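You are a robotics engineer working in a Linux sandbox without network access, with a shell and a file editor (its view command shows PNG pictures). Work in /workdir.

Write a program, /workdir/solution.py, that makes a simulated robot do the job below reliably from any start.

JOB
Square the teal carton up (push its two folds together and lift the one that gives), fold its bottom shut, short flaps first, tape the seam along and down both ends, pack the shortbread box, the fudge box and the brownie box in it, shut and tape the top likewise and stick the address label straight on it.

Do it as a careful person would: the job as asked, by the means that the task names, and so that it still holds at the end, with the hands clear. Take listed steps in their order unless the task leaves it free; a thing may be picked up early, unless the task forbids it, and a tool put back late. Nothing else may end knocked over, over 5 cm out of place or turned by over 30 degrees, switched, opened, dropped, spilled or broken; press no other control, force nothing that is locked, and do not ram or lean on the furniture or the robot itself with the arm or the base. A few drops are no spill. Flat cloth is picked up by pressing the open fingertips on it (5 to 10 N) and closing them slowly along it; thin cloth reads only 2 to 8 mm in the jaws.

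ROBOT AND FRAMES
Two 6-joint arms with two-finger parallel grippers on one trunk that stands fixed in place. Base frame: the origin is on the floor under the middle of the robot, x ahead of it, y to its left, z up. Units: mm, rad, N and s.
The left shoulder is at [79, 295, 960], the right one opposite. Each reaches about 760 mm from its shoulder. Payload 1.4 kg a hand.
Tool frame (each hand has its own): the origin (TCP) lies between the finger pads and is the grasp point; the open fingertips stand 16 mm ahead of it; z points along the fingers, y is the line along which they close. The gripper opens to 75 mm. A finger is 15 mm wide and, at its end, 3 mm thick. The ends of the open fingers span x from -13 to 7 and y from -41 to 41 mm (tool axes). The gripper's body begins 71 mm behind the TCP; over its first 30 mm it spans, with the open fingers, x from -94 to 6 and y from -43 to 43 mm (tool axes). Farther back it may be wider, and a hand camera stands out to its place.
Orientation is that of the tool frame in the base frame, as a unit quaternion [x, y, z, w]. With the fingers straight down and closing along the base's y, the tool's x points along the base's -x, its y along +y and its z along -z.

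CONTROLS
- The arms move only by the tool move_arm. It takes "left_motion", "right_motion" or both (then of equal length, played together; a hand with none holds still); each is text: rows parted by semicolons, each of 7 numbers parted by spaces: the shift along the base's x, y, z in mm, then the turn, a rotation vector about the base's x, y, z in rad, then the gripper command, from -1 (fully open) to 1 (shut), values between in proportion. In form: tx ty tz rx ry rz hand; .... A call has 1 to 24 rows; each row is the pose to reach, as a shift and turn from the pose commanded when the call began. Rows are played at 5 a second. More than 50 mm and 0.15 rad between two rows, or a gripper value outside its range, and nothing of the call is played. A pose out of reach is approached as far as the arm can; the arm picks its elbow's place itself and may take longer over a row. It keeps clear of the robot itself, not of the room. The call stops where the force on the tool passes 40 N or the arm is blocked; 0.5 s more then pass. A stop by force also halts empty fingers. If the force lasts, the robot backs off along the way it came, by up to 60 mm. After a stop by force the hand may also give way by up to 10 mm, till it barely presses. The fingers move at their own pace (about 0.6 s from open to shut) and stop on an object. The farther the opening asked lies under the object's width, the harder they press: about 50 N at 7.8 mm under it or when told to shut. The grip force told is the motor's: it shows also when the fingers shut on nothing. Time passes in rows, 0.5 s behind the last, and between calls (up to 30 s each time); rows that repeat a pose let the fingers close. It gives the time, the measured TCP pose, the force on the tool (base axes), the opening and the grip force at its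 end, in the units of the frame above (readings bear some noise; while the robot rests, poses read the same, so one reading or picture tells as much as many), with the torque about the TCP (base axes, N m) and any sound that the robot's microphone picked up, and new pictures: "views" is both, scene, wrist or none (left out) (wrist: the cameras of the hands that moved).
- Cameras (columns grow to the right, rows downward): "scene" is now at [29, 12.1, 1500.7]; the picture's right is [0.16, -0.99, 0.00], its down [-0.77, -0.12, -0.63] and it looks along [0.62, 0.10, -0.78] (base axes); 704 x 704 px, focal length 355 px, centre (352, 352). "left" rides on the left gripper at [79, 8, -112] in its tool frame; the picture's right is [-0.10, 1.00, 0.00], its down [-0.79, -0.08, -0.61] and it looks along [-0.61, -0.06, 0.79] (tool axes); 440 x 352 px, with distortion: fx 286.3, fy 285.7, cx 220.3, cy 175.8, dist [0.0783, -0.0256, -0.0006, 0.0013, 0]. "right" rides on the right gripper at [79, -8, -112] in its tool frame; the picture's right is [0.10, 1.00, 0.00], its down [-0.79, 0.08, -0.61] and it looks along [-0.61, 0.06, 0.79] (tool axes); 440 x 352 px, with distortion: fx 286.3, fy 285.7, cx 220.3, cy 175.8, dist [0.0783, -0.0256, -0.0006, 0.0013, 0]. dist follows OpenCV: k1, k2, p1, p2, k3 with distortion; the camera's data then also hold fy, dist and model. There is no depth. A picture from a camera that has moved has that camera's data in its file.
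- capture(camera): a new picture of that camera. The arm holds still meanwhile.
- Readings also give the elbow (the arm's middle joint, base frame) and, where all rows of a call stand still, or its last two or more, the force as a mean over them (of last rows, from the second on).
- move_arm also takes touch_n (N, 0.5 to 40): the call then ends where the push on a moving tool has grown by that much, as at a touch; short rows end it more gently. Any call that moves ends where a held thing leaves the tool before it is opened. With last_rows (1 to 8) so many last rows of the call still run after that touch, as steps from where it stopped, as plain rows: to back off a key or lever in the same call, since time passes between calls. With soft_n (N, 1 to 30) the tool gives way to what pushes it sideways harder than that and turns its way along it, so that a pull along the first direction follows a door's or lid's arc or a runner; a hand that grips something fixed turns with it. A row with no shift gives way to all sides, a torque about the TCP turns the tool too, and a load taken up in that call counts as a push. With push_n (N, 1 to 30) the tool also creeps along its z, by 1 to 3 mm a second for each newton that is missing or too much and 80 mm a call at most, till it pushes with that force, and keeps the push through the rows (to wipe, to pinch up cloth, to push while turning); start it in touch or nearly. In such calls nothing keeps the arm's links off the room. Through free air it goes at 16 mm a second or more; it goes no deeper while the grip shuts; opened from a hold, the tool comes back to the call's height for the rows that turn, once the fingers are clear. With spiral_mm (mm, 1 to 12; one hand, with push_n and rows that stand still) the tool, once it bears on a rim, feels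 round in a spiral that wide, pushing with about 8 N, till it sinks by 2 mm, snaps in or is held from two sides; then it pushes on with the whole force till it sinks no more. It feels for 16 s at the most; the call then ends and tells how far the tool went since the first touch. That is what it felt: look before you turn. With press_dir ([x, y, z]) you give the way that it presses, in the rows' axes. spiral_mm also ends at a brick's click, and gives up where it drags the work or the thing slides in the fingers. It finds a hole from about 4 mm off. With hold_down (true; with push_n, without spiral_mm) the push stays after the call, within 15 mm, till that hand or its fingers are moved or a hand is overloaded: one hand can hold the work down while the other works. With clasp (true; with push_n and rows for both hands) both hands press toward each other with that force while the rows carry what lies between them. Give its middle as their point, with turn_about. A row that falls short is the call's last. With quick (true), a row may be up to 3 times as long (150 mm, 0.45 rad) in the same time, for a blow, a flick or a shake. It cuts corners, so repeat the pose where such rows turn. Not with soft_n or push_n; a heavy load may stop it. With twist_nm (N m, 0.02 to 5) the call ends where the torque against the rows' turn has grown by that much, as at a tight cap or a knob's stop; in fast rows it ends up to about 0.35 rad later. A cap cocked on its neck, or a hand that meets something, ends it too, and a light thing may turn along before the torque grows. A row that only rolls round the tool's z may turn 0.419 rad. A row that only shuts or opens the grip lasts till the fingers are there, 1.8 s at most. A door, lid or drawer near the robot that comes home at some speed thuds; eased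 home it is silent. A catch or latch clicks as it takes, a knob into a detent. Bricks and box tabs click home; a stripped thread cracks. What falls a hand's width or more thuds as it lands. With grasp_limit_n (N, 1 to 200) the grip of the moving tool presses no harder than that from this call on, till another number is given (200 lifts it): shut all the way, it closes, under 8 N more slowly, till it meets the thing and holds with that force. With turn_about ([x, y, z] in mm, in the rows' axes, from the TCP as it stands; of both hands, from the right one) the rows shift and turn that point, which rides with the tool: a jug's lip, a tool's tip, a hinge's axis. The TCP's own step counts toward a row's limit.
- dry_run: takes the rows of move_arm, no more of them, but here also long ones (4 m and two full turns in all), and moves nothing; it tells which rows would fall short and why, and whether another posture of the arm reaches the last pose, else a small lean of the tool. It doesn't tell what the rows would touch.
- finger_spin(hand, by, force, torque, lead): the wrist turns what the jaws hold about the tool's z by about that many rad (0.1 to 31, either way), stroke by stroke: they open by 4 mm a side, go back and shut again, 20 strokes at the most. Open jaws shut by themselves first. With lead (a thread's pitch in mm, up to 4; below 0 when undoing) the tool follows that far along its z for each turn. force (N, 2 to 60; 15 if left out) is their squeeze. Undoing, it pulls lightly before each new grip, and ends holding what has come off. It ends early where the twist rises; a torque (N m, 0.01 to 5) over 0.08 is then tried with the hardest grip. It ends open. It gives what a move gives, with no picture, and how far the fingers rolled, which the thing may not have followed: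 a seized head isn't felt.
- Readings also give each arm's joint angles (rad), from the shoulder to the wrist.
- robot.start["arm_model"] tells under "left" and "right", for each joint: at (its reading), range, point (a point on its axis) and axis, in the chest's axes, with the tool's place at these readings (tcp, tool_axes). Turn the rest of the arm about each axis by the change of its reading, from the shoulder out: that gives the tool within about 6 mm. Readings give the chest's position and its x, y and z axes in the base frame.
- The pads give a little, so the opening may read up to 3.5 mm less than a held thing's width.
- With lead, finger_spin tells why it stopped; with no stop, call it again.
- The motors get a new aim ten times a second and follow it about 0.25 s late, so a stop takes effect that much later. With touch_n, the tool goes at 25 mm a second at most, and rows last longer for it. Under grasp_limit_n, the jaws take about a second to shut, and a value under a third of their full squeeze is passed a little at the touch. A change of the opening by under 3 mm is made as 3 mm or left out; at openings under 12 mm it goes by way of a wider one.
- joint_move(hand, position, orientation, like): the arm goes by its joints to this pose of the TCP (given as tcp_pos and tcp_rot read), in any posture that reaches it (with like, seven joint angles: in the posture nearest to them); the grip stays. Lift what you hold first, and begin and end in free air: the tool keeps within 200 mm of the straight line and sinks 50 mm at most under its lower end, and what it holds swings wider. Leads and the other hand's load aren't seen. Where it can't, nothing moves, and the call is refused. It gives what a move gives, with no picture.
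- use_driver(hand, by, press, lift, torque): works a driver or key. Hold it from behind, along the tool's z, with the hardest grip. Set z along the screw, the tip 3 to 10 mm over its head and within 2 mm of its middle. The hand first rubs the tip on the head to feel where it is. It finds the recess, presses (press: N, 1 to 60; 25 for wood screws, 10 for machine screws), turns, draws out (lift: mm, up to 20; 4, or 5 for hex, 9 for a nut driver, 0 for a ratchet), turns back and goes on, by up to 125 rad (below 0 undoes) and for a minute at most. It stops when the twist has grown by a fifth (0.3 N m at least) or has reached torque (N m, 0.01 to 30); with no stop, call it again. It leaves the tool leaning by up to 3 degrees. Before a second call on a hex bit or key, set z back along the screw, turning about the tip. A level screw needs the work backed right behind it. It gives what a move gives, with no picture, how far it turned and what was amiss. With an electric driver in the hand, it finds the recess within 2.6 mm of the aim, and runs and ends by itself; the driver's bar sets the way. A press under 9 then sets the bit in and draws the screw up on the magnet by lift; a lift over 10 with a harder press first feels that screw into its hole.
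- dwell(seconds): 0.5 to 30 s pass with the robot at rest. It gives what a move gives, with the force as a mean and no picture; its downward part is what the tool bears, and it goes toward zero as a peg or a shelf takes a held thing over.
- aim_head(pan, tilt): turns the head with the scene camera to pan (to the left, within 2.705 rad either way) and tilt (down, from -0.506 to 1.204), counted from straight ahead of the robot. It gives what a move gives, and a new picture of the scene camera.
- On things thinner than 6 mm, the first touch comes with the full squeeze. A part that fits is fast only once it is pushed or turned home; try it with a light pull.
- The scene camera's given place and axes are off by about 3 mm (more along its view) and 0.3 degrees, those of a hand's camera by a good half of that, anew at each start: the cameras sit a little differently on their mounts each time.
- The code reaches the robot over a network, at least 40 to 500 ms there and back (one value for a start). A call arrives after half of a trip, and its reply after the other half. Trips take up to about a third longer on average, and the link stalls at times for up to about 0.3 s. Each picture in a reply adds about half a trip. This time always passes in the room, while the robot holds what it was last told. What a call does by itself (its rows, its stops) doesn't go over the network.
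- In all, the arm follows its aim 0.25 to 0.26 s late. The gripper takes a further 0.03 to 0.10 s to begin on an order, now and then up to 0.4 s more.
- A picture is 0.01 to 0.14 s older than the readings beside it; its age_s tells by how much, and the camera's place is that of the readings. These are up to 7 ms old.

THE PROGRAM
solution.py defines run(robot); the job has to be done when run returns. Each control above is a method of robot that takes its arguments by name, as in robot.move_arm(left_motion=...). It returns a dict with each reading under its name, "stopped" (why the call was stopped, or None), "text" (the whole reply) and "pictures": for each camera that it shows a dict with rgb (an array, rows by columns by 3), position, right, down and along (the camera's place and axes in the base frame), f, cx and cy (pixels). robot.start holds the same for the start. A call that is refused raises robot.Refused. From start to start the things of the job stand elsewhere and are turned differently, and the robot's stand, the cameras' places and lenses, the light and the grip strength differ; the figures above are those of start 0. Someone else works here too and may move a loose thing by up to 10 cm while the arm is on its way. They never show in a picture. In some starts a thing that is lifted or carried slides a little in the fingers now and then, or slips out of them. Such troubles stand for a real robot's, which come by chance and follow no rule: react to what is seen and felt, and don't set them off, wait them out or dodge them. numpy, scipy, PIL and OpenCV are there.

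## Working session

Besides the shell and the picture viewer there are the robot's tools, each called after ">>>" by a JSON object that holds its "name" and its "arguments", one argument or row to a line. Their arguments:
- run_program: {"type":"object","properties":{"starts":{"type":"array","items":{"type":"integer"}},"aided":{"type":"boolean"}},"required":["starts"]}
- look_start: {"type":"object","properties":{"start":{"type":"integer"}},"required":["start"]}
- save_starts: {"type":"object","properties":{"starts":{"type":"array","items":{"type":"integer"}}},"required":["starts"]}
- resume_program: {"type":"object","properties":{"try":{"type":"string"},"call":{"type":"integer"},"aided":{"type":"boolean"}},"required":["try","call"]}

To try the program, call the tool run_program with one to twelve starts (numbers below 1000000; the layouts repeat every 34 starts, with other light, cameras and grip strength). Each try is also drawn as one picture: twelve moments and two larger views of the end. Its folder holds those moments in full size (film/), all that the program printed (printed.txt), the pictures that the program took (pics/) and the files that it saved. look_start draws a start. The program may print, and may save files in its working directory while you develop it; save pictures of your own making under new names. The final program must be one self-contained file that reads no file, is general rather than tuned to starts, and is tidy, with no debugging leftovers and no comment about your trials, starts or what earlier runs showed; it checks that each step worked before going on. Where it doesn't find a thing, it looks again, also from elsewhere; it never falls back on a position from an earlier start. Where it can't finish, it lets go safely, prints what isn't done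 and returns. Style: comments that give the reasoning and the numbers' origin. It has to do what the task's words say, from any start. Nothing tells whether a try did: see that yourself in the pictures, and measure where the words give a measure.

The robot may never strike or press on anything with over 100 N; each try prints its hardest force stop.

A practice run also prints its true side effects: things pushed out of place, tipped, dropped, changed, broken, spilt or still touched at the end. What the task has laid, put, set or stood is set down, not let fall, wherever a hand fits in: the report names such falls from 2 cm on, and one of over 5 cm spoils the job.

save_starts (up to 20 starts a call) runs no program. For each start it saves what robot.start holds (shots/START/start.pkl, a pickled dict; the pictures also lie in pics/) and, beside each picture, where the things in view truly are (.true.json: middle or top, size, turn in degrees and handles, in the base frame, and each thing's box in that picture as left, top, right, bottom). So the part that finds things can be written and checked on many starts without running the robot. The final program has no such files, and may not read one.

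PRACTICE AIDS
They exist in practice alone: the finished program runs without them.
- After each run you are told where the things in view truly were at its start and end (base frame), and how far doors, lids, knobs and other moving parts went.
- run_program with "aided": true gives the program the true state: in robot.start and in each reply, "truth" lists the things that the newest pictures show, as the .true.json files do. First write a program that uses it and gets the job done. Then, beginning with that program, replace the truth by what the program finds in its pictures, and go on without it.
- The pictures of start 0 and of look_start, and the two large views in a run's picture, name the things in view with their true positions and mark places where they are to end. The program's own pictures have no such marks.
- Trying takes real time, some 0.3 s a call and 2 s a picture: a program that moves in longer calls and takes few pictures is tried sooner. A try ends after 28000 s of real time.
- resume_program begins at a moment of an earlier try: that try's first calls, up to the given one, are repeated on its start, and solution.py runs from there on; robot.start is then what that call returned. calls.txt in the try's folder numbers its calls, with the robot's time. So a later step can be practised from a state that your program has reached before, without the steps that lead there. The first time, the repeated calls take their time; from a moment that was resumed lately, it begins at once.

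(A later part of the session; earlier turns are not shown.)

```bash
cd /workdir; cat v2/h_job.py
```

```text
# ----------------------------------------------------------------- the job

# At rest the hands are out to the sides, and the scene camera sees the whole table.
REST = {hand: Key(*forward(hand, vec(1.15 * SIDE[hand], -0.1, 1.7, 1.1, 0, 0))) for hand in HANDS}
UNKNOWN = Block((600, 0, TABLE + 45), np.eye(3), (800, 1600, 90))  # whatever may lie on the table


class Job:
    def __init__(self, robot):
        self.arms = Arms(robot)
        self.eyes = Eyes(self.arms)
        self.edge = self.c = self.station = self.gun_home = self.gun_work = None
        self.keep_clear = []  # where no box may lie
        self.places = {}  # x, y and yaw of what lies on the table
        self.packed = {}  # toward which end of the carton each box lies
        self.carried = {}  # for a hand that has lifted a box or the gun: its name and the grip's key

    # ---- moving about

    def things(self, *but):
        return [leaflets(self.edge)] + [b for name, place in self.places.items() if name not in but for b in solid(name, place)]

    def blocks(self, *but):
        return self.things(*but) + self.c.blocks()

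    def park(self, *hands, blocks=()):
        goals = {hand: REST[hand] for hand in hands or HANDS if norm(self.arms.goal[hand].p - REST[hand].p) > 1}
        if goals:
            travel(self.arms, self.blocks() + list(blocks), **goals)
        for hand in set(goals) & set(self.arms.stopped):
            self.arms.resume(hand)

    def reach(self, blocks=None, held=None, **goals):
        """Take hands to their keys, with the other one at rest."""
        for hand in set(HANDS) - set(goals):
            self.park(hand)
        travel(self.arms, blocks or self.blocks(), held, **goals)
        self.arms.settle(*goals)

    def put_back(self, hand):
        """What is in the jaws is set down where it was taken."""
        name, grip = self.carried[hand]
        held = gun_held() if name == 'tape gun' else box_held(box_at(name, *self.places[name]), grip)
        travel(self.arms, self.blocks(name), {hand: held}, **{hand: grip.but(70 * Z)})
        self.arms.move(10, **{hand: [grip.but(10 * Z), grip, grip.but(weight=0)]})
        free = grip.but(weight=0, width=min(75, self.arms.opening(hand) + 26))
        del self.carried[hand]
        self.arms.move(20, **{hand: [free] * 3 + [free.but(90 * Z)]})

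    def let_go(self):
        """What is still in the jaws is put back; empty hands relax, open and draw back by the first way that is free."""
        arms = self.arms
        for hand in HANDS:
            for _ in range(3):
                with suppress(Trouble):
                    if hand in self.carried:
                        arms.move(**{hand: [arms.goal[hand].but(width=0)] * 7})
                        if arms.opening(hand) < 15:
                            del self.carried[hand]
                        else:
                            self.put_back(hand)
            if hand in self.carried:
                raise Trouble('the %s could not be put back' % self.carried[hand][0])
            if norm(arms.goal[hand].p - REST[hand].p) > 1:
                key = Key(*arms.pose(hand), min(75, arms.opening(hand) + 25))
                with suppress(Trouble):
                    arms.move(12, **{hand: [key] * 3})
                for way in [part * unit(way) for part in (60, 30) for way in (Z / 2 - key.R[:, 2], Z, -key.R[:, 2], X + Z)]:
                    with suppress(Trouble):
                        arms.move(12, **{hand: key.but(way)})
                        break

    def attempt(self, step, *args, look=None, tries=4):
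        """A step that went wrong is begun anew, after a fresh look."""
        for left in range(tries)[::-1]:
            try:
                return step(*args)
            except Trouble as trouble:
                if not left:
                    raise
                print('trying again:', trouble)
            self.let_go()
            (look or self.see_carton)()

    def hold(self, hand, width, what):
        """Check that the jaws have shut on something so thick; the pads give by up to 3.5 mm."""
        if not max(width - 6, 1) < self.arms.opening(hand) < width + 3:
            raise Trouble('the %s is not in the jaws' % what)

    # ---- looking

    def look_at(self, x, y, height, distance, avoid=(), blocks=()):
        at, blocks = vec(x, y, TABLE + height), self.blocks() + [UNKNOWN, *blocks]
        hand, key = plan_look(at, distance, blocks, self.c.blocks() if self.c.turns and height < 100 else [], avoid)
        self.reach(blocks, **{hand: key})
        return self.eyes.look(hand)

    def locate(self, name):
        """The scene camera suggests where a thing lies, and a hand's camera confirms it; else that one searches the table.

        Glare may wash a thing out or fake one, so a doubtful sight counts only if one from elsewhere agrees.
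        """
        model, _, height, size, _, turn = LOOKS[name]
        last = [(self.places.pop(name), 0.5)] if name in self.places else []
        self.park(blocks=[UNKNOWN])
        guesses, sights = find(self.eyes.look(), name, self.edge)[:3] + last, []
        sweep = [(self.edge + x, y) for y in (150, -100, -350, -550) for x in (100, 280)]
        while len(sights) < 16 and (guesses or sweep):
            guesses = [g for g in guesses if sum(norm((place - g[0])[:2]) < 30 for place, *_ in sights) < (3 if g[1] > 0.4 else 1)]
            guesses.sort(key=lambda g: g[1])
            if guesses and (guesses[-1][1] > 0.35 or len(sweep) in (0, 8) and not sights):
                guess = guesses.pop()[0]
                earlier = [sight for sight in sights if norm((sight[0] - guess)[:2]) < 30]
                view = self.look_at(*guess[:2], height, 200 + 1.2 * size, [eye for *_, eye in earlier])
                place, share = fit(view, model, guess, 30, turn if name in BOXES else 0.3)
                share *= view.coverage(model(*place))
                if name == 'tape gun' and view.coverage(handle_parts(*place)) > 0.5:  # the round roll fits at any yaw
                    share = min(share, 0.3 + fit(view, handle_parts, place, 8, 0.05)[1])
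                agreeing = [(good, other) for other, good, _ in earlier if min(good, share) > 0.4 and norm((other - place)[:2]) < 8]
                if share > 0.7 or agreeing:
                    self.places[name] = max(agreeing + [(share, place)], key=lambda sight: sight[0])[1]
                    return
                sights.append((place if share > 0.4 else guess, share, view.eye))
                guesses += [(place, share)] * bool(share > 0.4)
            elif sweep:
                view = self.look_at(*sweep.pop(0), height, 330)
            else:
                break
            guesses += find(view, name, self.edge)[:1]
        place, share, _ = max(sights, key=lambda sight: sight[1], default=(None, 0, None))
        if share < 0.45:
            raise Trouble('the %s was not found' % name)
        self.places[name] = place

    def look_again(self, hand, name, span=20, turn=0.15):
        """From just before the grip, where the arm's errors are nearly those of the grip itself."""
        model, view = handle_parts if name == 'tape gun' else LOOKS[name][0], self.eyes.look(hand)
        place, share = fit(view, model, self.places[name], span, turn)
        # Glare may wash out most of a thing, but the rest would hardly fit just there by chance.
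        if share < (0.25 if norm((place - self.places[name])[:2]) < 12 else 0.45):
            raise Trouble('the %s has moved' % name)
        self.places[name] = place

    def watch(self, view):
        """Someone else may move a loose thing: one that shows better elsewhere is located anew, and a box put out of the way."""
        for name in [name for name in (*BOXES, 'tape gun') if name in self.places]:
            model, here = LOOKS[name][0], self.places[name]
            there, share = fit(view, model, here, 110, 0.5)
            if norm((there - here)[:2]) > 20 and share * view.coverage(model(*there)) > max(0.3, fit(view, model, here, 10, 0.1)[1] + 0.2):
                self.places[name] = there
                self.locate(name)
                if name in BOXES:
                    self.clear_away(name, self.keep_clear)
                else:
                    self.gun_to_work()
                self.park()
                return True
        return False

    def see_carton(self, *states):
        """Find the carton near where it should be, in the one of these states that fits best."""
        states = states or [self.c]
        self.park(blocks=[b for c in states for b in c.blocks()])
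        view = self.eyes.look()
        for span, turn in ((30, 0.2), (140, 0.7)):
            c, share = likeliest(view, states, span, turn)
            if share > 0.65:
                break
        if share < 0.5:
            self.c = states[0]
            raise Trouble('the carton does not look as it should')
        self.c = c
        return self.see_carton() if self.watch(view) else view

    def carton_unmoved(self):
        seen, share = fit_carton(self.eyes.look(), self.c, 12, 0.05)
        if share < 0.4 or norm(seen.middle - self.c.middle) > 10:
            raise Trouble('the carton has moved')

    def find_flat(self):
        travel(self.arms, [UNKNOWN], **REST)
        view = self.eyes.look()
        self.edge = table_edge(view)
        found = find(view, 'carton', self.edge)
        if not found or found[0][1] < 0.5:
            raise Trouble('the flat carton was not found')
        self.c = flat_at(*found[0][0])
        return view

    def calibrate(self, views, blocks, near):
        """The hands are read up to 6 degrees off; their cameras' views of the flat carton tell by how much."""
        for hand in HANDS:
            for key in calibration_keys(hand, self.c, blocks, near):
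                self.reach(blocks, **{hand: key})
                views.append(self.eyes.look(hand))
        self.park(blocks=blocks)
        self.carton_unmoved()
        self.c, shares = self.eyes.calibrate(views, self.c)
        views[1:] = [view for view, share in zip(views[1:], shares[1:]) if share > 0.3]
        if min(sum(view.camera == hand for view in views) for hand in HANDS) < 3:
            raise Trouble('the hands\' cameras disagree')

    def survey(self):
        self.arms.robot.aim_head(pan=-0.1, tilt=1.0)
        views = [self.find_flat()]
        self.calibrate(views, self.things() + [UNKNOWN], False)
        for place, _ in find(views[0], 'tray', self.edge)[:1]:
            self.places['tray'] = place
        for name in ('label', *BOXES, 'tape gun'):
            self.locate(name)
        self.calibrate(views, self.blocks(), True)
        self.see_carton()
        self.choose_station(-np.inf)
        self.gun_work = work_place(self.places['tape gun'], self.station, [leaflets(self.edge)] + disc((*self.station[:2], TABLE), 150, 400))
        self.choose_station(self.gun_work[1])

    def choose_station(self, gun_y):
        """The standing carton keeps off the leaflet, the label's feeder and the gun's nose.

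        Where that brings it nearer to the robot it also goes to the right, so that the gun passes the robot's body.
        """
        x = min(max(self.edge + 145, STATION[0]), self.edge + DEPTH - 144)
        feeder = solid('label', self.places['label'])[0]
        for y in np.linspace(STATION[1] - 2 * max(0, STATION[0] - x), -190, 9):  # the left hand reaches no farther
            if Carton(0, 0, best_yaw(x, y), 3, np.pi / 2).moved_to(vec(x, y)).gap(feeder) > 45:
                break
        y = max(y, gun_y + 300)
        self.station = vec(x, y, best_yaw(x, y))

    # ---- making room

    def slide(self, hand, keys, force):
        """Press on a thing and draw it along, till the joints' readings show that the hand has gone the whole way."""
        arms, down = self.arms, -force * Z
        arms.move(8, **{hand: [keys[0], keys[0].but(force=down)]})
        goal = arms.pose(hand)[0] + keys[-1].p - keys[0].p
        pull = 0.5 * force * unit(keys[-1].p - keys[0].p)  # card on the table rubs with about half of the load
        arms.move(8, **{hand: [key.but(force=down + pull) for key in keys[1:]]})
        for _ in range(4):
            miss = (goal - arms.pose(hand)[0]) * (1, 1, 0)
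            if norm(miss) < 6 or miss @ pull < 0:
                break
            pull = pull + 0.06 * miss + 0.6 * unit(miss)
            arms.move(8, **{hand: [keys[-1].but(force=down + pull)] * 2})
        key = keys[-1].but(-miss)
        arms.move(12, **{hand: [key.but(force=down), key, key.but(40 * Z)]})

    def flat_stages(self, to):
        start, end = [vec(*c.middle[:2], c.yaw) for c in (self.c, to)]
        return [flat_at(*place) for place in np.linspace(start, end, 5)]

    def slide_flat(self, to):
        stages = self.flat_stages(to)
        hand, keys, _ = plan_press([c.middle for c in stages], [c.yaw - self.c.yaw for c in stages], 75, self.things(), [(-1.2, 1.2)])
        self.reach(**{hand: keys[0].but(40 * Z)})
        self.carton_unmoved()
        self.slide(hand, keys, 7)
        self.see_carton(to)

    def draw_nearer(self, name):
        """A box beyond the jaws' reach is raked toward the robot."""
        hand, v, _ = plan_rake(box_at(name, *self.places[name]), self.things(name))
        self.reach(**{hand: rake_keys(box_at(name, *self.places[name]), *v)[0]})
        self.look_again(hand, name)
        self.arms.move(6, **{hand: rake_keys(box_at(name, *self.places[name]), *v)[1:]})
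        self.places[name] -= 40 * X
        self.locate(name)

    def grab(self, hand, name, grip_of):
        """Take a box with 15 N, which doesn't dent it, and lift it just clear of the others."""
        self.reach(**{hand: grip_of(box_at(name, *self.places[name])).but(50 * Z)})
        self.look_again(hand, name)
        grip = grip_of(box_at(name, *self.places[name]))
        self.arms.move(10, **{hand: [grip.but(40 * Z), grip]})
        self.arms.move(options=dict(grasp_limit_n=15), **{hand: [grip.but(width=0)] * 7})
        self.hold(hand, BOXES[name][1], name)
        self.carried[hand] = [name, grip.but(width=0, weight=1.0)]
        self.arms.move(12, **{hand: grip.but(40 * Z, width=0, weight=1.0)})
        self.hold(hand, BOXES[name][1], name)

    def relay(self, name, keep_clear):
        """Put a box out of the way, if possible where the right hand can take it for packing."""
        blocks, corner = self.blocks(name), (self.edge, self.places['tape gun'][1] - 40)
        plan = plan_relay(box_at(name, *self.places[name]), name, blocks, corner, keep_clear)
        if not plan:
            return self.draw_nearer(name)
        _, hand, way, v, spot = plan
        self.grab(hand, name, lambda box: pick_key(box, way, *v))
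        put = box_key(spot, way, *v[:2]).but(weight=1.0)
        travel(self.arms, blocks, {hand: box_held(spot, put)}, **{hand: put.but(45 * Z)})
        self.arms.move(8, **{hand: [put, put.but(weight=0, force=-Z)]})
        self.hold(hand, BOXES[name][1], name)
< truncated lines 295-511 >
...f.bend, wall)
        self.attempt(lambda: (self.centre(2), self.fold_short()))
        self.attempt(self.centre)
        self.bend_long()

    def bend_long(self):
        """The long flaps have to lean in so far that the open jaws can straddle both."""
        for wall in long_walls(self.c)[::-1]:
            if self.c.flaps[upper_end(self.c), wall] < rad(36):
                self.attempt(self.bend, wall)

    # ---- taping

    def grip_gun(self, key):
        self.arms.move(15, right=[key.but(up * Z, width=48, weight=0) for up in (50, 0)])
        self.arms.jaws('right', 0, grasp_limit_n=200)
        self.hold('right', HANDLE.size[1], 'tape gun')
        if self.gun_home is None:
            self.gun_home = self.places['tape gun']

    def pivot_gun(self, to):
        self.reach(right=plan_pivot(self.places['tape gun'], to, self.blocks('tape gun'))[0][0].but(70 * Z, width=48))
        before = self.places['tape gun']
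        self.look_again('right', 'tape gun')
        # The handle's ends hardly show from here, so only what is seen across it counts.
        along = heading(before[2])
        self.places['tape gun'] -= ((self.places['tape gun'] - before) @ along) * along
        keys = plan_pivot(self.places['tape gun'], to, self.blocks('tape gun'))[0]
        self.grip_gun(keys[0])
        self.arms.move(20, right=keys)
        self.arms.jaws('right', 48)
        self.arms.move(right=keys[-1].but(80 * Z, width=48))
        self.places['tape gun'] = to

    def move_gun(self, to):
        for name in BOXES:
            if name in self.places and self.meets(name, self.gun_room(to)):
                self.clear_away(name, self.keep_clear + self.gun_room(to))
        self.attempt(self.pivot_gun, to, look=lambda: self.locate('tape gun'))

    def gun_to_work(self):
        if self.gun_work is not None and norm((self.places['tape gun'] - self.gun_work) / (25, 25, 0.2)) > 1:
            self.move_gun(self.gun_work)

    def take_gun(self):
        self.gun_to_work()
        self.reach(right=gun_key(*gun_at(*self.places['tape gun'])).but(80 * Z, width=48, weight=0))
        self.look_again('right', 'tape gun')
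        key = gun_key(*gun_at(*self.places['tape gun']))
        self.grip_gun(key)
        self.carried['right'] = ['tape gun', key]
        self.arms.move(18, right=[key.but(weight=2.5)] + [key.but(up * Z) for up in (10, 20, 100)])
        travel(self.arms, self.blocks('tape gun'), {'right': gun_held()}, right=tape_key(self.c, vec(-WALL - 50, 0, -LEG), rad(80)))
        self.hold('right', HANDLE.size[1], 'tape gun')

    def shut_long(self):
        """The left hand's two fingertips straddle both long flaps, press them down and keep them there."""
        arms, things = self.arms, self.things('tape gun')
        travel(arms, self.blocks('tape gun'), left=plan_seam(self.c, things)[0].but(40 * Z, force=ZERO))
        arms.settle('left')
        seen, share = fit_carton(self.eyes.look('left'), self.c, 15, 0.05)
        if share > 0.6:
            self.c = seen
        if np.ptp(long_edges(self.c)) > 66:
            raise Trouble('the long flaps stand too far apart')
        keys = plan_seam(self.c, things)
        arms.move(10, left=keys[0].but(28 * Z, force=ZERO))
        arms.settle('left')
        arms.move(10, left=keys[0].but(force=ZERO))
        arms.move(8, left=keys)
        view, sunk = self.eyes.look(), keys[-1].p[2] - arms.pose('left')[0][2]
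        seen, share = fit_carton(view, folded(self.c, WALLS, np.pi / 2), 25, 0.1)
        if share < 0.45 or abs(sunk - 5) > 12 or stands_up(view, seen) > 0.6:
            raise Trouble('the long flaps are not shut')
        self.c = seen

    def run_tape(self):
        """Up the right end, along the seam and down the left end; the roller's touches tell where the faces are.

        Tells whether the tape was heard to unroll on all three, and the roller kept to its way.
        """
        arms, c, things = self.arms, self.c, self.things('tape gun')
        roller, first, press = Roller(arms, c), rad(85), -5 * Z
        for push in (3.5, 4.5, 5.5):
            for gap in (15, 6):
                roller.go(-WALL - gap, -LEG, first, free='xz')
            roller.go(-WALL, -LEG, first, push * X, 'z')
            start = roller.place()[0]
            roller.go(start, -25, first, push * X, 'z')
            roller.go(start, -2, first, push * X)
            if roller.has_heard('rip'):
                break
            roller.go(-WALL - 15, -2, first)
        else:
            raise Trouble('the tape does not stick')
        # It is lifted round the corner, since pressing on that would push the carton away.
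        roller.go(start - 1, -2, first)
        for x, z, force in ((0, 18, ZERO), (16, 18, ZERO), (16, ROLLER, press / 2), (16, ROLLER, press)):
            roller.go(start + x, z, first + x / 460, force, 'x')
        for x, pitch in ((-75, 95), (-45, 105)):
            roller.go(x, ROLLER, rad(pitch), press, 'x')
        # The tape holds the flaps now; the left hand makes way, and steadies the carton against the tape's pull.
        off = arms.goal['left'].but(force=ZERO)
        roller.insist(8, left=[off, off.but(30 * Z)])
        steady = plan_steady(c, things)[0]
        off = steady.but(force=ZERO)
        travel(arms, things + c.blocks(), left=off.but(25 * Z))
        roller.insist(6, left=[off, steady])
        end, roller.skew = start + 2 * WALL, gun_skew(c)
        for x, pitch in ((0, rad(118)), (40, rad(132)), (75, LAST_PITCH)):
            roller.go(x, ROLLER, pitch, press, 'x')
        top = roller.place()[2] - ROLLER
        roller.go(end - 24, ROLLER, LAST_PITCH, press)
        good = roller.has_heard('rip') and abs(top) < 10 and abs(roller.place()[1]) < 12
        for x, z, free in ((-22, 15, 'x'), (4, 15, 'xz'), (4, -10, 'xz')):
            roller.go(end + x, top + z, LAST_PITCH, free=free)
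        for z in (-10, -18, -26):
            roller.go(end, top + z, LAST_PITCH, -2.5 * X, 'z')
            wall = roller.place()[0]
            roller.go(wall, top + z, LAST_PITCH, -4 * X, 'z')
            if roller.place()[2] < top - 2:
                break
            roller.go(end + 4, top + z, LAST_PITCH)  # it has climbed onto the lid
        end = wall
        for z in (-30, 2 - LEG):
            roller.go(end, top + z, LAST_PITCH, -4 * X)
        good = good and roller.has_heard('rip') and not roller.has_heard('snap') and roller.place()[2] < top + 15 - LEG
        # Tipping the gun back brings its blade onto the tape.
        for pitch in rad([138, 130, 122, 114, 106]):
            roller.go(end, top + 2 - LEG, pitch, -4 * X)
            if roller.has_heard('snap'):
                break
        # The gun goes back over the carton, as far as the arm reaches, before the left hand lets go.
        back = next((x for x in range(-200, 0, 40) if solve('right', [tape_key(c, vec(x, 0, 70), rad(80))])[2][0] > 0.1), 0)
        with suppress(Trouble):
            roller.go(end + 10, -LEG, pitch + rad(8))
            roller.go(WALL + 40, -LEG, pitch + rad(8))
            roller.go(WALL + 40, 60, rad(110), step=15)
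            roller.go(back, 70, rad(80), step=25)
            roller.insist(35, left=[off, off.but(30 * Z)])
            self.park('left')
        self.let_go()
        return good

    def tape(self):
        """A strip that doesn't both feel and look right gets a second one over it."""
        def look():
            self.see_carton(self.c, *[folded(self.c, long_walls(self.c), rad(angle)) for angle in (48, 90)])
            self.locate('tape gun')

        def strip():
            self.bend_long()
            self.take_gun()
            self.shut_long()
            return self.run_tape(), taped(self.see_carton(), self.c)
        if not all(self.attempt(strip, look=look)) and not any(self.attempt(strip, look=look)):
            raise Trouble('the tape does not lie well')

    def put_gun_back(self):
        self.gun_work = None
        self.move_gun(self.gun_home)

    # ---- turning over and packing

    def see_tumbled(self, *states):
        """Lying and standing, the carton has nearly the same outline; a second view from elsewhere tells them apart."""
        self.park(blocks=[b for c in states for b in c.blocks()])
        view = self.eyes.look()
        for span, turn in ((90, 0.5), (190, 0.9)):
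            fits = sorted([fit_carton(view, c, span, turn) for c in states], key=lambda fitted: -fitted[1])[:3]
            if fits[0][1] > 0.6:
                break
        side = self.look_at(*fits[0][0].middle[:2], 110, 380, [view.eye], [b for c, _ in fits for b in c.blocks()])
        self.c = max(fits, key=lambda fitted: fitted[1] + fit_carton(side, fitted[0], 12, 0.05)[1])[0]
        self.see_carton()

    def lay_down(self, to):
        arms, keys = self.arms, plan_lay_down(self.c, to, self.things())[0]
        self.reach(**{hand: k[0] for hand, k in keys.items()})
        self.carton_unmoved()
        arms.move(8, **{hand: k[1:3] for hand, k in keys.items()})
        self.c = to
        arms.move(5, **{hand: k[3:7] for hand, k in keys.items()})
        arms.wait(1.5)
        if norm(arms.pose('left')[0] - arms.pose('right')[0]) < LONG - 15:
            raise Trouble('the carton slipped from between the hands')
        arms.move(4, **{hand: k[7] for hand, k in keys.items()})
        arms.move(8, **{hand: k[8:] for hand, k in keys.items()})

    def quarter_turn(self):
        c, (x, y, yaw) = self.c, self.station
        # It is laid with its open end toward the robot, where a hand gets at the upper flap, and well beside the label's feeder.
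        feeder = solid('label', self.places['label'])[0].corners()[:, 1].min()
        lying = c.but(turns=2, yaw=-np.pi / 2).moved_to(vec(x + 10, min(y + 15, feeder - LONG / 2 - 40)))
        upright = c.but(turns=3, yaw=yaw).moved_to(self.station)
        if c.turns == 2:
            hand, keys, margin, _ = plan_upright(c, upright, self.things())
            if margin.min() > 5 or norm(c.middle - lying.middle) < 25 and abs(c.yaw - lying.yaw) < 0.2:
                return self.stand_upright(upright, hand, keys)
        return c.turns == 3 or self.lay_down(lying)

    def stand_upright(self, to, hand, keys):
        self.grip_flap(hand, keys)
        self.arms.move(15, **{hand: keys[3:10]})
        self.c = to
        self.hold(hand, CARD, 'flap')
        self.arms.move(6, **{hand: keys[10]})
        self.arms.move(15, **{hand: keys[11:12] * 2 + keys[12:]})

    def turn_over(self):
        def look():
            self.see_tumbled(*[self.c.but(turns=turns).moved_to(self.c.middle) for turns in range(max(1, self.c.turns - 1), 4)])
        for _ in range(6):
            self.attempt(self.quarter_turn, look=look)
            look()
            if self.c.turns == 3:
                return
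        raise Trouble('the carton did not turn over')

    def pack_box(self, name):
        arms, c = self.arms, self.c
        ends = [-self.packed['fudge box']] if name == 'brownie box' else [1, -1]
        for _ in range(4):
            box = box_at(name, *self.places[name])
            (take, end), v, margin = plan_pack(c, box, name, ends, self.things(name))
            if margin.min() > 5:
                break
            self.relay(name, disc(c.middle, 150, 400))
        self.grab('right', name, lambda box: pack_grip(box, name, take, *v))
        keys = [k.but(weight=1.0) for k in pack_keys(c, name, end, *v)]
        travel(arms, self.blocks(name), {'right': box_held(box, pack_grip(box, name, take, *v))}, right=keys[0])
        arms.settle('right')
        self.hold('right', box.size[1], name)
        arms.move(10, right=keys[1:])
        if arms.pose('right')[0][2] > keys[-1].p[2] + 12:
            arms.move(10, right=keys[-2::-1])
            raise Trouble('the %s did not go down in the carton' % name)
        keys = [k.but(weight=0, width=box.size[1] + 7) for k in keys[::-1]]
        self.carried.clear()
        arms.move(12, right=keys[:1] * 4 + keys[1:])
        del self.places[name]
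        self.packed[name] = end
        self.see_carton()

    def pack(self):
        self.attempt(self.centre)
        for name in BOXES:
            self.attempt(self.pack_box, name, look=lambda: (self.see_carton(), self.locate(name)))

    # ---- labelling

    def take_label(self):
        self.locate('label')
        label = label_at(*self.places['label'])
        side, dip, _ = plan_label(label, self.c, self.things('label') + solid('label', self.places['label'])[:1])
        key = pinch_key(label, side, dip)
        self.reach(left=key.but(-40 * key.R[:, 2]))
        self.arms.move(8, left=key)
        self.arms.jaws('left', 0, grasp_limit_n=200)
        self.arms.move(6, left=peel_keys(label, key))
        return side

    def lay_label(self):
        side = self.take_label()
        keys = lay_keys(self.c, side, LAYING)
        self.reach(held={'left': vec([[0, 0, z, 25] for z in (25, 60)])}, left=keys[0])
        self.arms.move(5, left=keys[1:])
        keys = [k.but(width=10) for k in lay_keys(self.c, side, ((78, 8), (100, 10), (120, 50)))]
        self.arms.move(5, left=keys[:1] * 3 + keys[1:])
        return self.see_label()

    def see_label(self):
        """Where the label lies on the lid."""
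        view, aim = self.see_carton(), label_place(self.c)

        def label(x, y, yaw):
            return Block((x, y, aim.middle[2]), spin(2, yaw), aim.size)
        for _ in range(2):
            place, share = fit(view, lambda *v: [(label(*v), 'white', '')], vec(*aim.middle[:2], self.c.yaw), 40, 0.5)
            if share > 0.65:  # the shiny tape alone fits up to a half
                return label(*place)
            view = self.look_at(*aim.middle[:2], aim.middle[2] - TABLE, 260, [view.eye])
        raise Trouble('the label is not on the carton')

    def stick_label(self):
        label = self.attempt(self.lay_label)
        points = [label.at(x, 0, 0) for x in (30, 0, -30)]
        hand, keys, _ = plan_press(points, [0] * 3, 26, self.things(), [(self.c.yaw - 0.3, self.c.yaw + 0.3)], ['left'])
        self.reach(**{hand: keys[0].but(30 * Z)})
        for key in keys:
            self.arms.move(8, **{hand: [key.but(15 * Z), key, key.but(force=-6 * Z), key.but(force=-6 * Z), key, key.but(15 * Z)]})
        askew = abs(np.degrees(azimuth(self.see_label().R[:, 0]) - self.c.yaw))
        self.park()
        if askew > 8:
            raise Trouble('the label sticks askew by %d degrees' % askew)

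    def steps(self):
        return [('look the table over', lambda: self.attempt(self.survey, look=self.find_flat, tries=3)), ('make room', self.make_room), ('square the carton up', self.square),
                ('fold the bottom', self.fold), ('tape the bottom', self.tape), ('turn the carton over', self.turn_over),
                ('pack the boxes', self.pack), ('fold the top', self.fold), ('tape the top', self.tape),
                ('put the tape gun back', self.put_gun_back), ('stick the label on', self.stick_label)]
```

```bash
cd /workdir; sed -n 292,515p v2/h_job.py
```

```text
        travel(self.arms, blocks, {hand: box_held(spot, put)}, **{hand: put.but(45 * Z)})
        self.arms.move(8, **{hand: [put, put.but(weight=0, force=-Z)]})
        self.hold(hand, BOXES[name][1], name)
        free = put.but(weight=0, width=75)
        self.carried.clear()
        self.arms.move(15, **{hand: [free] * 4 + [free.but(45 * Z)]})
        self.places[name] = vec(*spot.middle[:2], azimuth(spot.R[:, 0]))
        return self.look_again(hand, name, 35, 0.4)

    def meets(self, name, blocks):
        box = box_at(name, *self.places[name])
        outline = vec([box.at(x, y, 0) for x in np.linspace(-0.5, 0.5, 4) * box.size[0] for y in (-26, 26)]) * (1, 1, 0) + TABLE * Z
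        return any(b.distance(outline).min() < 4 for b in blocks)

    def clear_away(self, name, blocks):
        for _ in range(5):
            self.attempt(lambda: self.meets(name, blocks) and self.relay(name, blocks), look=lambda: self.locate(name))

    def gun_room(self, to):
        """What the gun sweeps on its way there."""
        return [b for place in np.linspace(self.places['tape gun'], to, 4) for b in solid('tape gun', place)]

    def make_room(self):
        """The gun makes way, the flat carton is laid where both hands get at it, and no box stays where that is going to move."""
        x, y, _ = self.station
        flat = flat_at(min(x, 475, self.edge + DEPTH - 142), max(self.gun_work[1] + 290, y - 75, -235), -np.pi / 2)
        # The hands need room to the left of the flat carton and in front of it; behind the standing one they don't reach.
        zones = (flat.middle, (270, 425, 200)), (flat.middle - 150 * X, (130, 220, 200)), ((x + 150, y, TABLE), (300, 320, 200))
        self.keep_clear = disc((x, y, TABLE), 165, 200) + self.gun_room(self.gun_work) + [Block(middle, np.eye(3), size) for middle, size in zones]
        self.gun_to_work()
        slides = 0
        for _ in range(12):
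            # Pressed by two fingertips, the carton follows only roughly; after two tries, less will do.
            laid = norm(self.c.middle - flat.middle) < 16 + 7 * slides and abs(self.c.yaw - flat.yaw) < rad(7 + 3 * slides)
            swept = [] if laid else [Block(c.middle, c.R, (362, 255, 200)) for c in self.flat_stages(flat)[1:]]
            in_way = [name for name in BOXES if self.meets(name, swept or self.keep_clear)]
            if in_way:
                self.clear_away(in_way[0], swept + self.keep_clear)
                self.see_carton()
            elif swept:
                self.attempt(self.slide_flat, flat)
                slides += 1
            else:
                return
        raise Trouble('there is no room for the carton')

    # ---- squaring up

    def pry_flap(self):
        """Under the edge of the upper bottom flap there is a gap of 5 mm: the lower finger feels for it and hooks in."""
        arms, c = self.arms, with_flap(self.c, 0)
        keys, lift, _ = plan_pry(c, self.things())
        self.reach(**{hand: k[0] for hand, k in keys.items()})
        self.carton_unmoved()
        R, ahead, edge = keys['right'][0].R, c.R[:, 1], flap_edge(c, 0)

        def low(p, force=ZERO, width=PRY_WIDTH):
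            return lower_finger(p, R, width, force)

        def tip():
            return arms.pose('right')[0] - low(ZERO).p
        hold, top = keys['left'][1], edge + 12 * ahead + CARD * Z
        arms.move(20, left=hold.but(10 * Z, force=ZERO), right=low(top + 12 * Z))
        arms.move(6, left=hold, right=[low(top), low(top - 3 * Z, -1.5 * Z)])
        # Where the finger meets the flap's face gives the height; where it then meets its edge, the distance.
        up = min((tip() - top)[2], 4)
        start = (edge - 12 * ahead) * (1, 1, 0) + (TABLE + CARD + up) * Z
        arms.move(10, right=[low(tip() + 8 * Z), low(start + 16 * Z), low(start)])
        arms.move(5, right=low(start + 20 * ahead - (tip() - start)[2] * Z))
        hooked = tip()
        arms.move(5, right=[low(hooked, 2 * ahead), low(hooked + 3 * Z, 2.5 * ahead + Z)])
        # The pad clings to the edge. Wedging it deeper would shove the carton, so it lifts till the flap takes a set.
        way = unit(Z + 0.5 * ahead)
        for _ in range(12):
            angle = np.arcsin(np.clip(((tip() - hooked)[2] - 5) / FLAP, 0, 1))
            if angle > rad(31):
                break
            arms.move(right=[low(tip() + 4 * way, np.clip(arms.push('right') @ way + 1, 2.5, 8) * way)] * 2)
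        arms.wait(4)
        shift = np.clip((tip() - flap_edge(c, angle)) @ ahead - 5, -8, 20) * ahead + (up - 2) * Z
        inside = [low(shift + flap_edge(c, rad(10)) + depth * R[:, 2]) for depth in (4, 17)]
        shutting = [low(shift + flap_edge(c, rad(20)) + 18 * R[:, 2], 2 * way, width) for width in (PRY_WIDTH, 18, 4)]
        bend, further, loose, away = [k.but(shift) for k in keys['right'][3:]]
        arms.move(6, right=inside)
        arms.move(6, dict(grasp_limit_n=45), right=shutting + [bend] * 4)
        self.hold('right', CARD + 4, 'flap')
        # Held bent for some seconds, the flap stays up by itself.
        arms.move(10, right=further)
        arms.wait(6)
        off = hold.but(force=ZERO)
        arms.move(12, right=[loose.but(width=0)] * 2 + [loose] * 2 + [away])
        arms.move(12, left=[off, off.but(40 * Z)])
        self.see_carton(with_flap(c, RAISED), with_flap(c, RAISED / 2))
        if -self.c.flaps[BOTTOM, 'back'] < ENOUGH:
            raise Trouble('the flap did not stay up')

    def swing(self):
        """The left hand pushes its fold toward the other one, which the right hand lifts by the flap next to it."""
        arms = self.arms
        if self.c.shear < rad(15) and -self.c.flaps[BOTTOM, 'back'] < ENOUGH:
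            self.pry_flap()
        c = self.c
        swing, side, _ = plan_swing(c, self.things())
        keys, entry, (dip, skew) = swing_keys(c, swing, side), entry_keys(c, *swing[3:5], side), swing[3:5]
        first = keys['left'][0].but(force=ZERO)
        self.reach(left=first.but(40 * Z), right=entry[0])
        self.carton_unmoved()
        arms.move(8, left=[first.but(10 * Z), first, first.but(force=-6 * Z * (c.shear < rad(15)))])
        arms.move(10, dict(grasp_limit_n=45), right=entry[1:] + entry[-1:] * 4)
        self.hold('right', CARD + 2, 'flap')
        arms.move(10, **keys)
        self.hold('right', CARD, 'flap')
        # The folds spring back, so they are bent well past square and held there.
        self.c = c = swing_stages(with_flap(c, 0), swing)[-1]
        keys, off = overbend_keys(c, dip, skew, side), arms.goal['left'].but(force=ZERO)
        arms.move(10, left=off, right=keys[0])
        arms.move(left=[off.but(10 * Z - 45 * off.R[:, 2]), off.but(60 * Z - 130 * off.R[:, 2])])
        self.park('left')
        arms.move(10, right=keys[1:])
        arms.wait(8)
        self.c = c = c.but(shear=np.pi / 2)
        key = flap_key(c, dip, skew, side)
        arms.move(10, right=key)
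        self.hold('right', CARD, 'flap')
        self.stand(key, dip, skew, side)

    def square(self):
        def look():
            """A carton that has left the jaws may lie more or less open, or stand already."""
            lying = self.c.but(turns=0, yaw=-np.pi / 2 if self.c.turns else self.c.yaw, flaps=None)
            states = [with_flap(lying.but(shear=rad(shear)), RAISED) for shear in (2, 25, 45, 65, 85)] + [lying.but(shear=rad(2))]
            self.see_tumbled(*[c.moved_to(self.c.middle) for c in states + [lying.but(turns=1, shear=rad(85), yaw=self.station[2])]])
        self.attempt(lambda: self.c.turns or self.swing(), look=look, tries=5)

    def stand(self, key, dip, skew, side):
        arms, (x, y, yaw) = self.arms, self.station
        to = self.c.but(turns=1, yaw=yaw + np.pi).moved_to(vec(x, y))
        keys = stand_keys(self.c, key, to, dip, skew, side)[0]
        arms.move(25, right=keys[:-1])
        arms.move(8, right=keys[-1])
        key = keys[-1].but(force=ZERO, width=50)
        arms.move(15, right=[key.but(width=0), key.but(width=30), key, key.but(-90 * key.R[:, 2])])
        # Half a turn later the carton looks the same, but the flap that was held is now that of the near wall.
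        c = folded(to.but(yaw=yaw), ['front'], -0.55 * dip)
        self.see_carton(*[c.but(shear=rad(shear)).moved_to(to.middle) for shear in (88, 78)])

    # ---- folding

    def grip_flap(self, hand, keys):
        self.reach(**{hand: keys[0]})
        self.carton_unmoved()
        self.arms.move(15, dict(grasp_limit_n=45), **{hand: keys[1:2] + keys[2:3] * 5})
        self.hold(hand, CARD, 'flap')

    def centre(self, slack=1):
        """The standing carton is drawn to the station by a flap."""
        to = self.c.but(yaw=self.station[2]).moved_to(self.station)
        for _ in range(3):
            if norm(self.c.middle - to.middle) < 18 * slack and abs(self.c.yaw - to.yaw) < rad(4) * slack:
                return
            hand, keys, *_ = plan_drag(self.c, to, self.things())
            self.grip_flap(hand, keys)
            self.arms.move(12, **{hand: keys[3:9]})
            self.arms.move(15, **{hand: [keys[9]] * 2 + keys[10:]})
            self.c = to.but(flaps=self.c.flaps)
            self.see_carton()

    def bend(self, wall):
        """A flap keeps 0.58 of the angle at which it was held for some seconds."""
        arms, c = self.arms, self.c
        hand, side, _, v = plan_bend(c, wall, self.things())
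        keys = bend_keys(c, wall, v, side)
        self.grip_flap(hand, keys)
        for key, angle in zip(keys[3:8], np.linspace(c.flaps[upper_end(c), wall], v[2], 6)[1:]):
            with suppress(Short):  # the wrist may be kept a little way off the robot's plate
                arms.move(12, **{hand: key})
            caught = norm(arms.pose(hand)[0] - key.p) > 18
            if caught:
                angle -= rad(12)
                break
        arms.wait(4 if wall in HANDS else 9)
        self.c = folded(c, [wall], max(0.58 * angle, c.flaps[upper_end(c), wall]))
        self.hold(hand, CARD, 'flap')
        rest, loose, away = bend_keys(c, wall, (*v[:2], self.c.flaps[upper_end(c), wall] / 0.58), side)[8:]
        arms.move(15, **{hand: [rest, loose, loose, away]})
        if caught:
            raise Trouble('a flap could not be bent')
        self.see_carton()

    def fold_short(self):
        """Both short flaps are pushed far into the carton, so that they come to rest level."""
        arms, c = self.arms, self.c
        v = plan_short(c, self.things())[0]
        self.reach(**{hand: short_key(c, hand, 0, 0, v) for hand in HANDS})
        self.carton_unmoved()
        push, aim, lever = np.full(2, SHORT_NM * 1000 / LEVER), np.full(2, rad(42)), np.full(2, LEVER)
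        arms.move(10, **{hand: [short_key(c, hand, rad(24), 0, v), short_key(c, hand, aim[0], 0.8 * push[0], v)] for hand in HANDS})
        passed = [np.zeros(2)] * 4
        for turn in range(20):
            angle, reach = np.transpose([short_state(c, hand, arms.pose(hand)[0]) for hand in HANDS])
            passed.append(angle.copy())
            if ((angle > OVERBENT - rad(5)) | (angle < passed[-5] + rad(2))).all():  # the boxes may stop a flap a little sooner
                break
            if angle.mean() < rad(60):  # so far the pushes are mostly level, and any difference would slide the carton
                angle[:] = angle.mean()
            push = np.clip(push + 4 * (aim - angle) * (turn > 0), 2, np.where(angle > rad(125), 6, 9))
            aim, lever = np.minimum(angle + rad(13), OVERBENT), np.clip(lever + (LEVER - reach) / 2, 42, 75)
            arms.move(10, **{hand: short_key(c, hand, aim[i], push[i], v, lever[i]) for i, hand in enumerate(HANDS)})
        arms.wait(8)
        keys = {hand: [short_key(c, hand, rad(a), 0, v) for a in (125, 100, 70)] for hand in HANDS}
        arms.move(20, **{hand: k + [k[-1].but(70 * Z)] for hand, k in keys.items()})
        if angle.min() < rad(110):
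            raise Trouble('a short flap did not go down')
        self.c = folded(c, HANDS, np.pi / 2).but(shear=np.pi / 2).moved_to(c.middle)
        self.see_carton()

    def fold(self):
        self.attempt(self.centre)
        for wall in HANDS:
            self.attempt(self.bend, wall)
        self.attempt(lambda: (self.centre(2), self.fold_short()))
        self.attempt(self.centre)
        self.bend_long()
```

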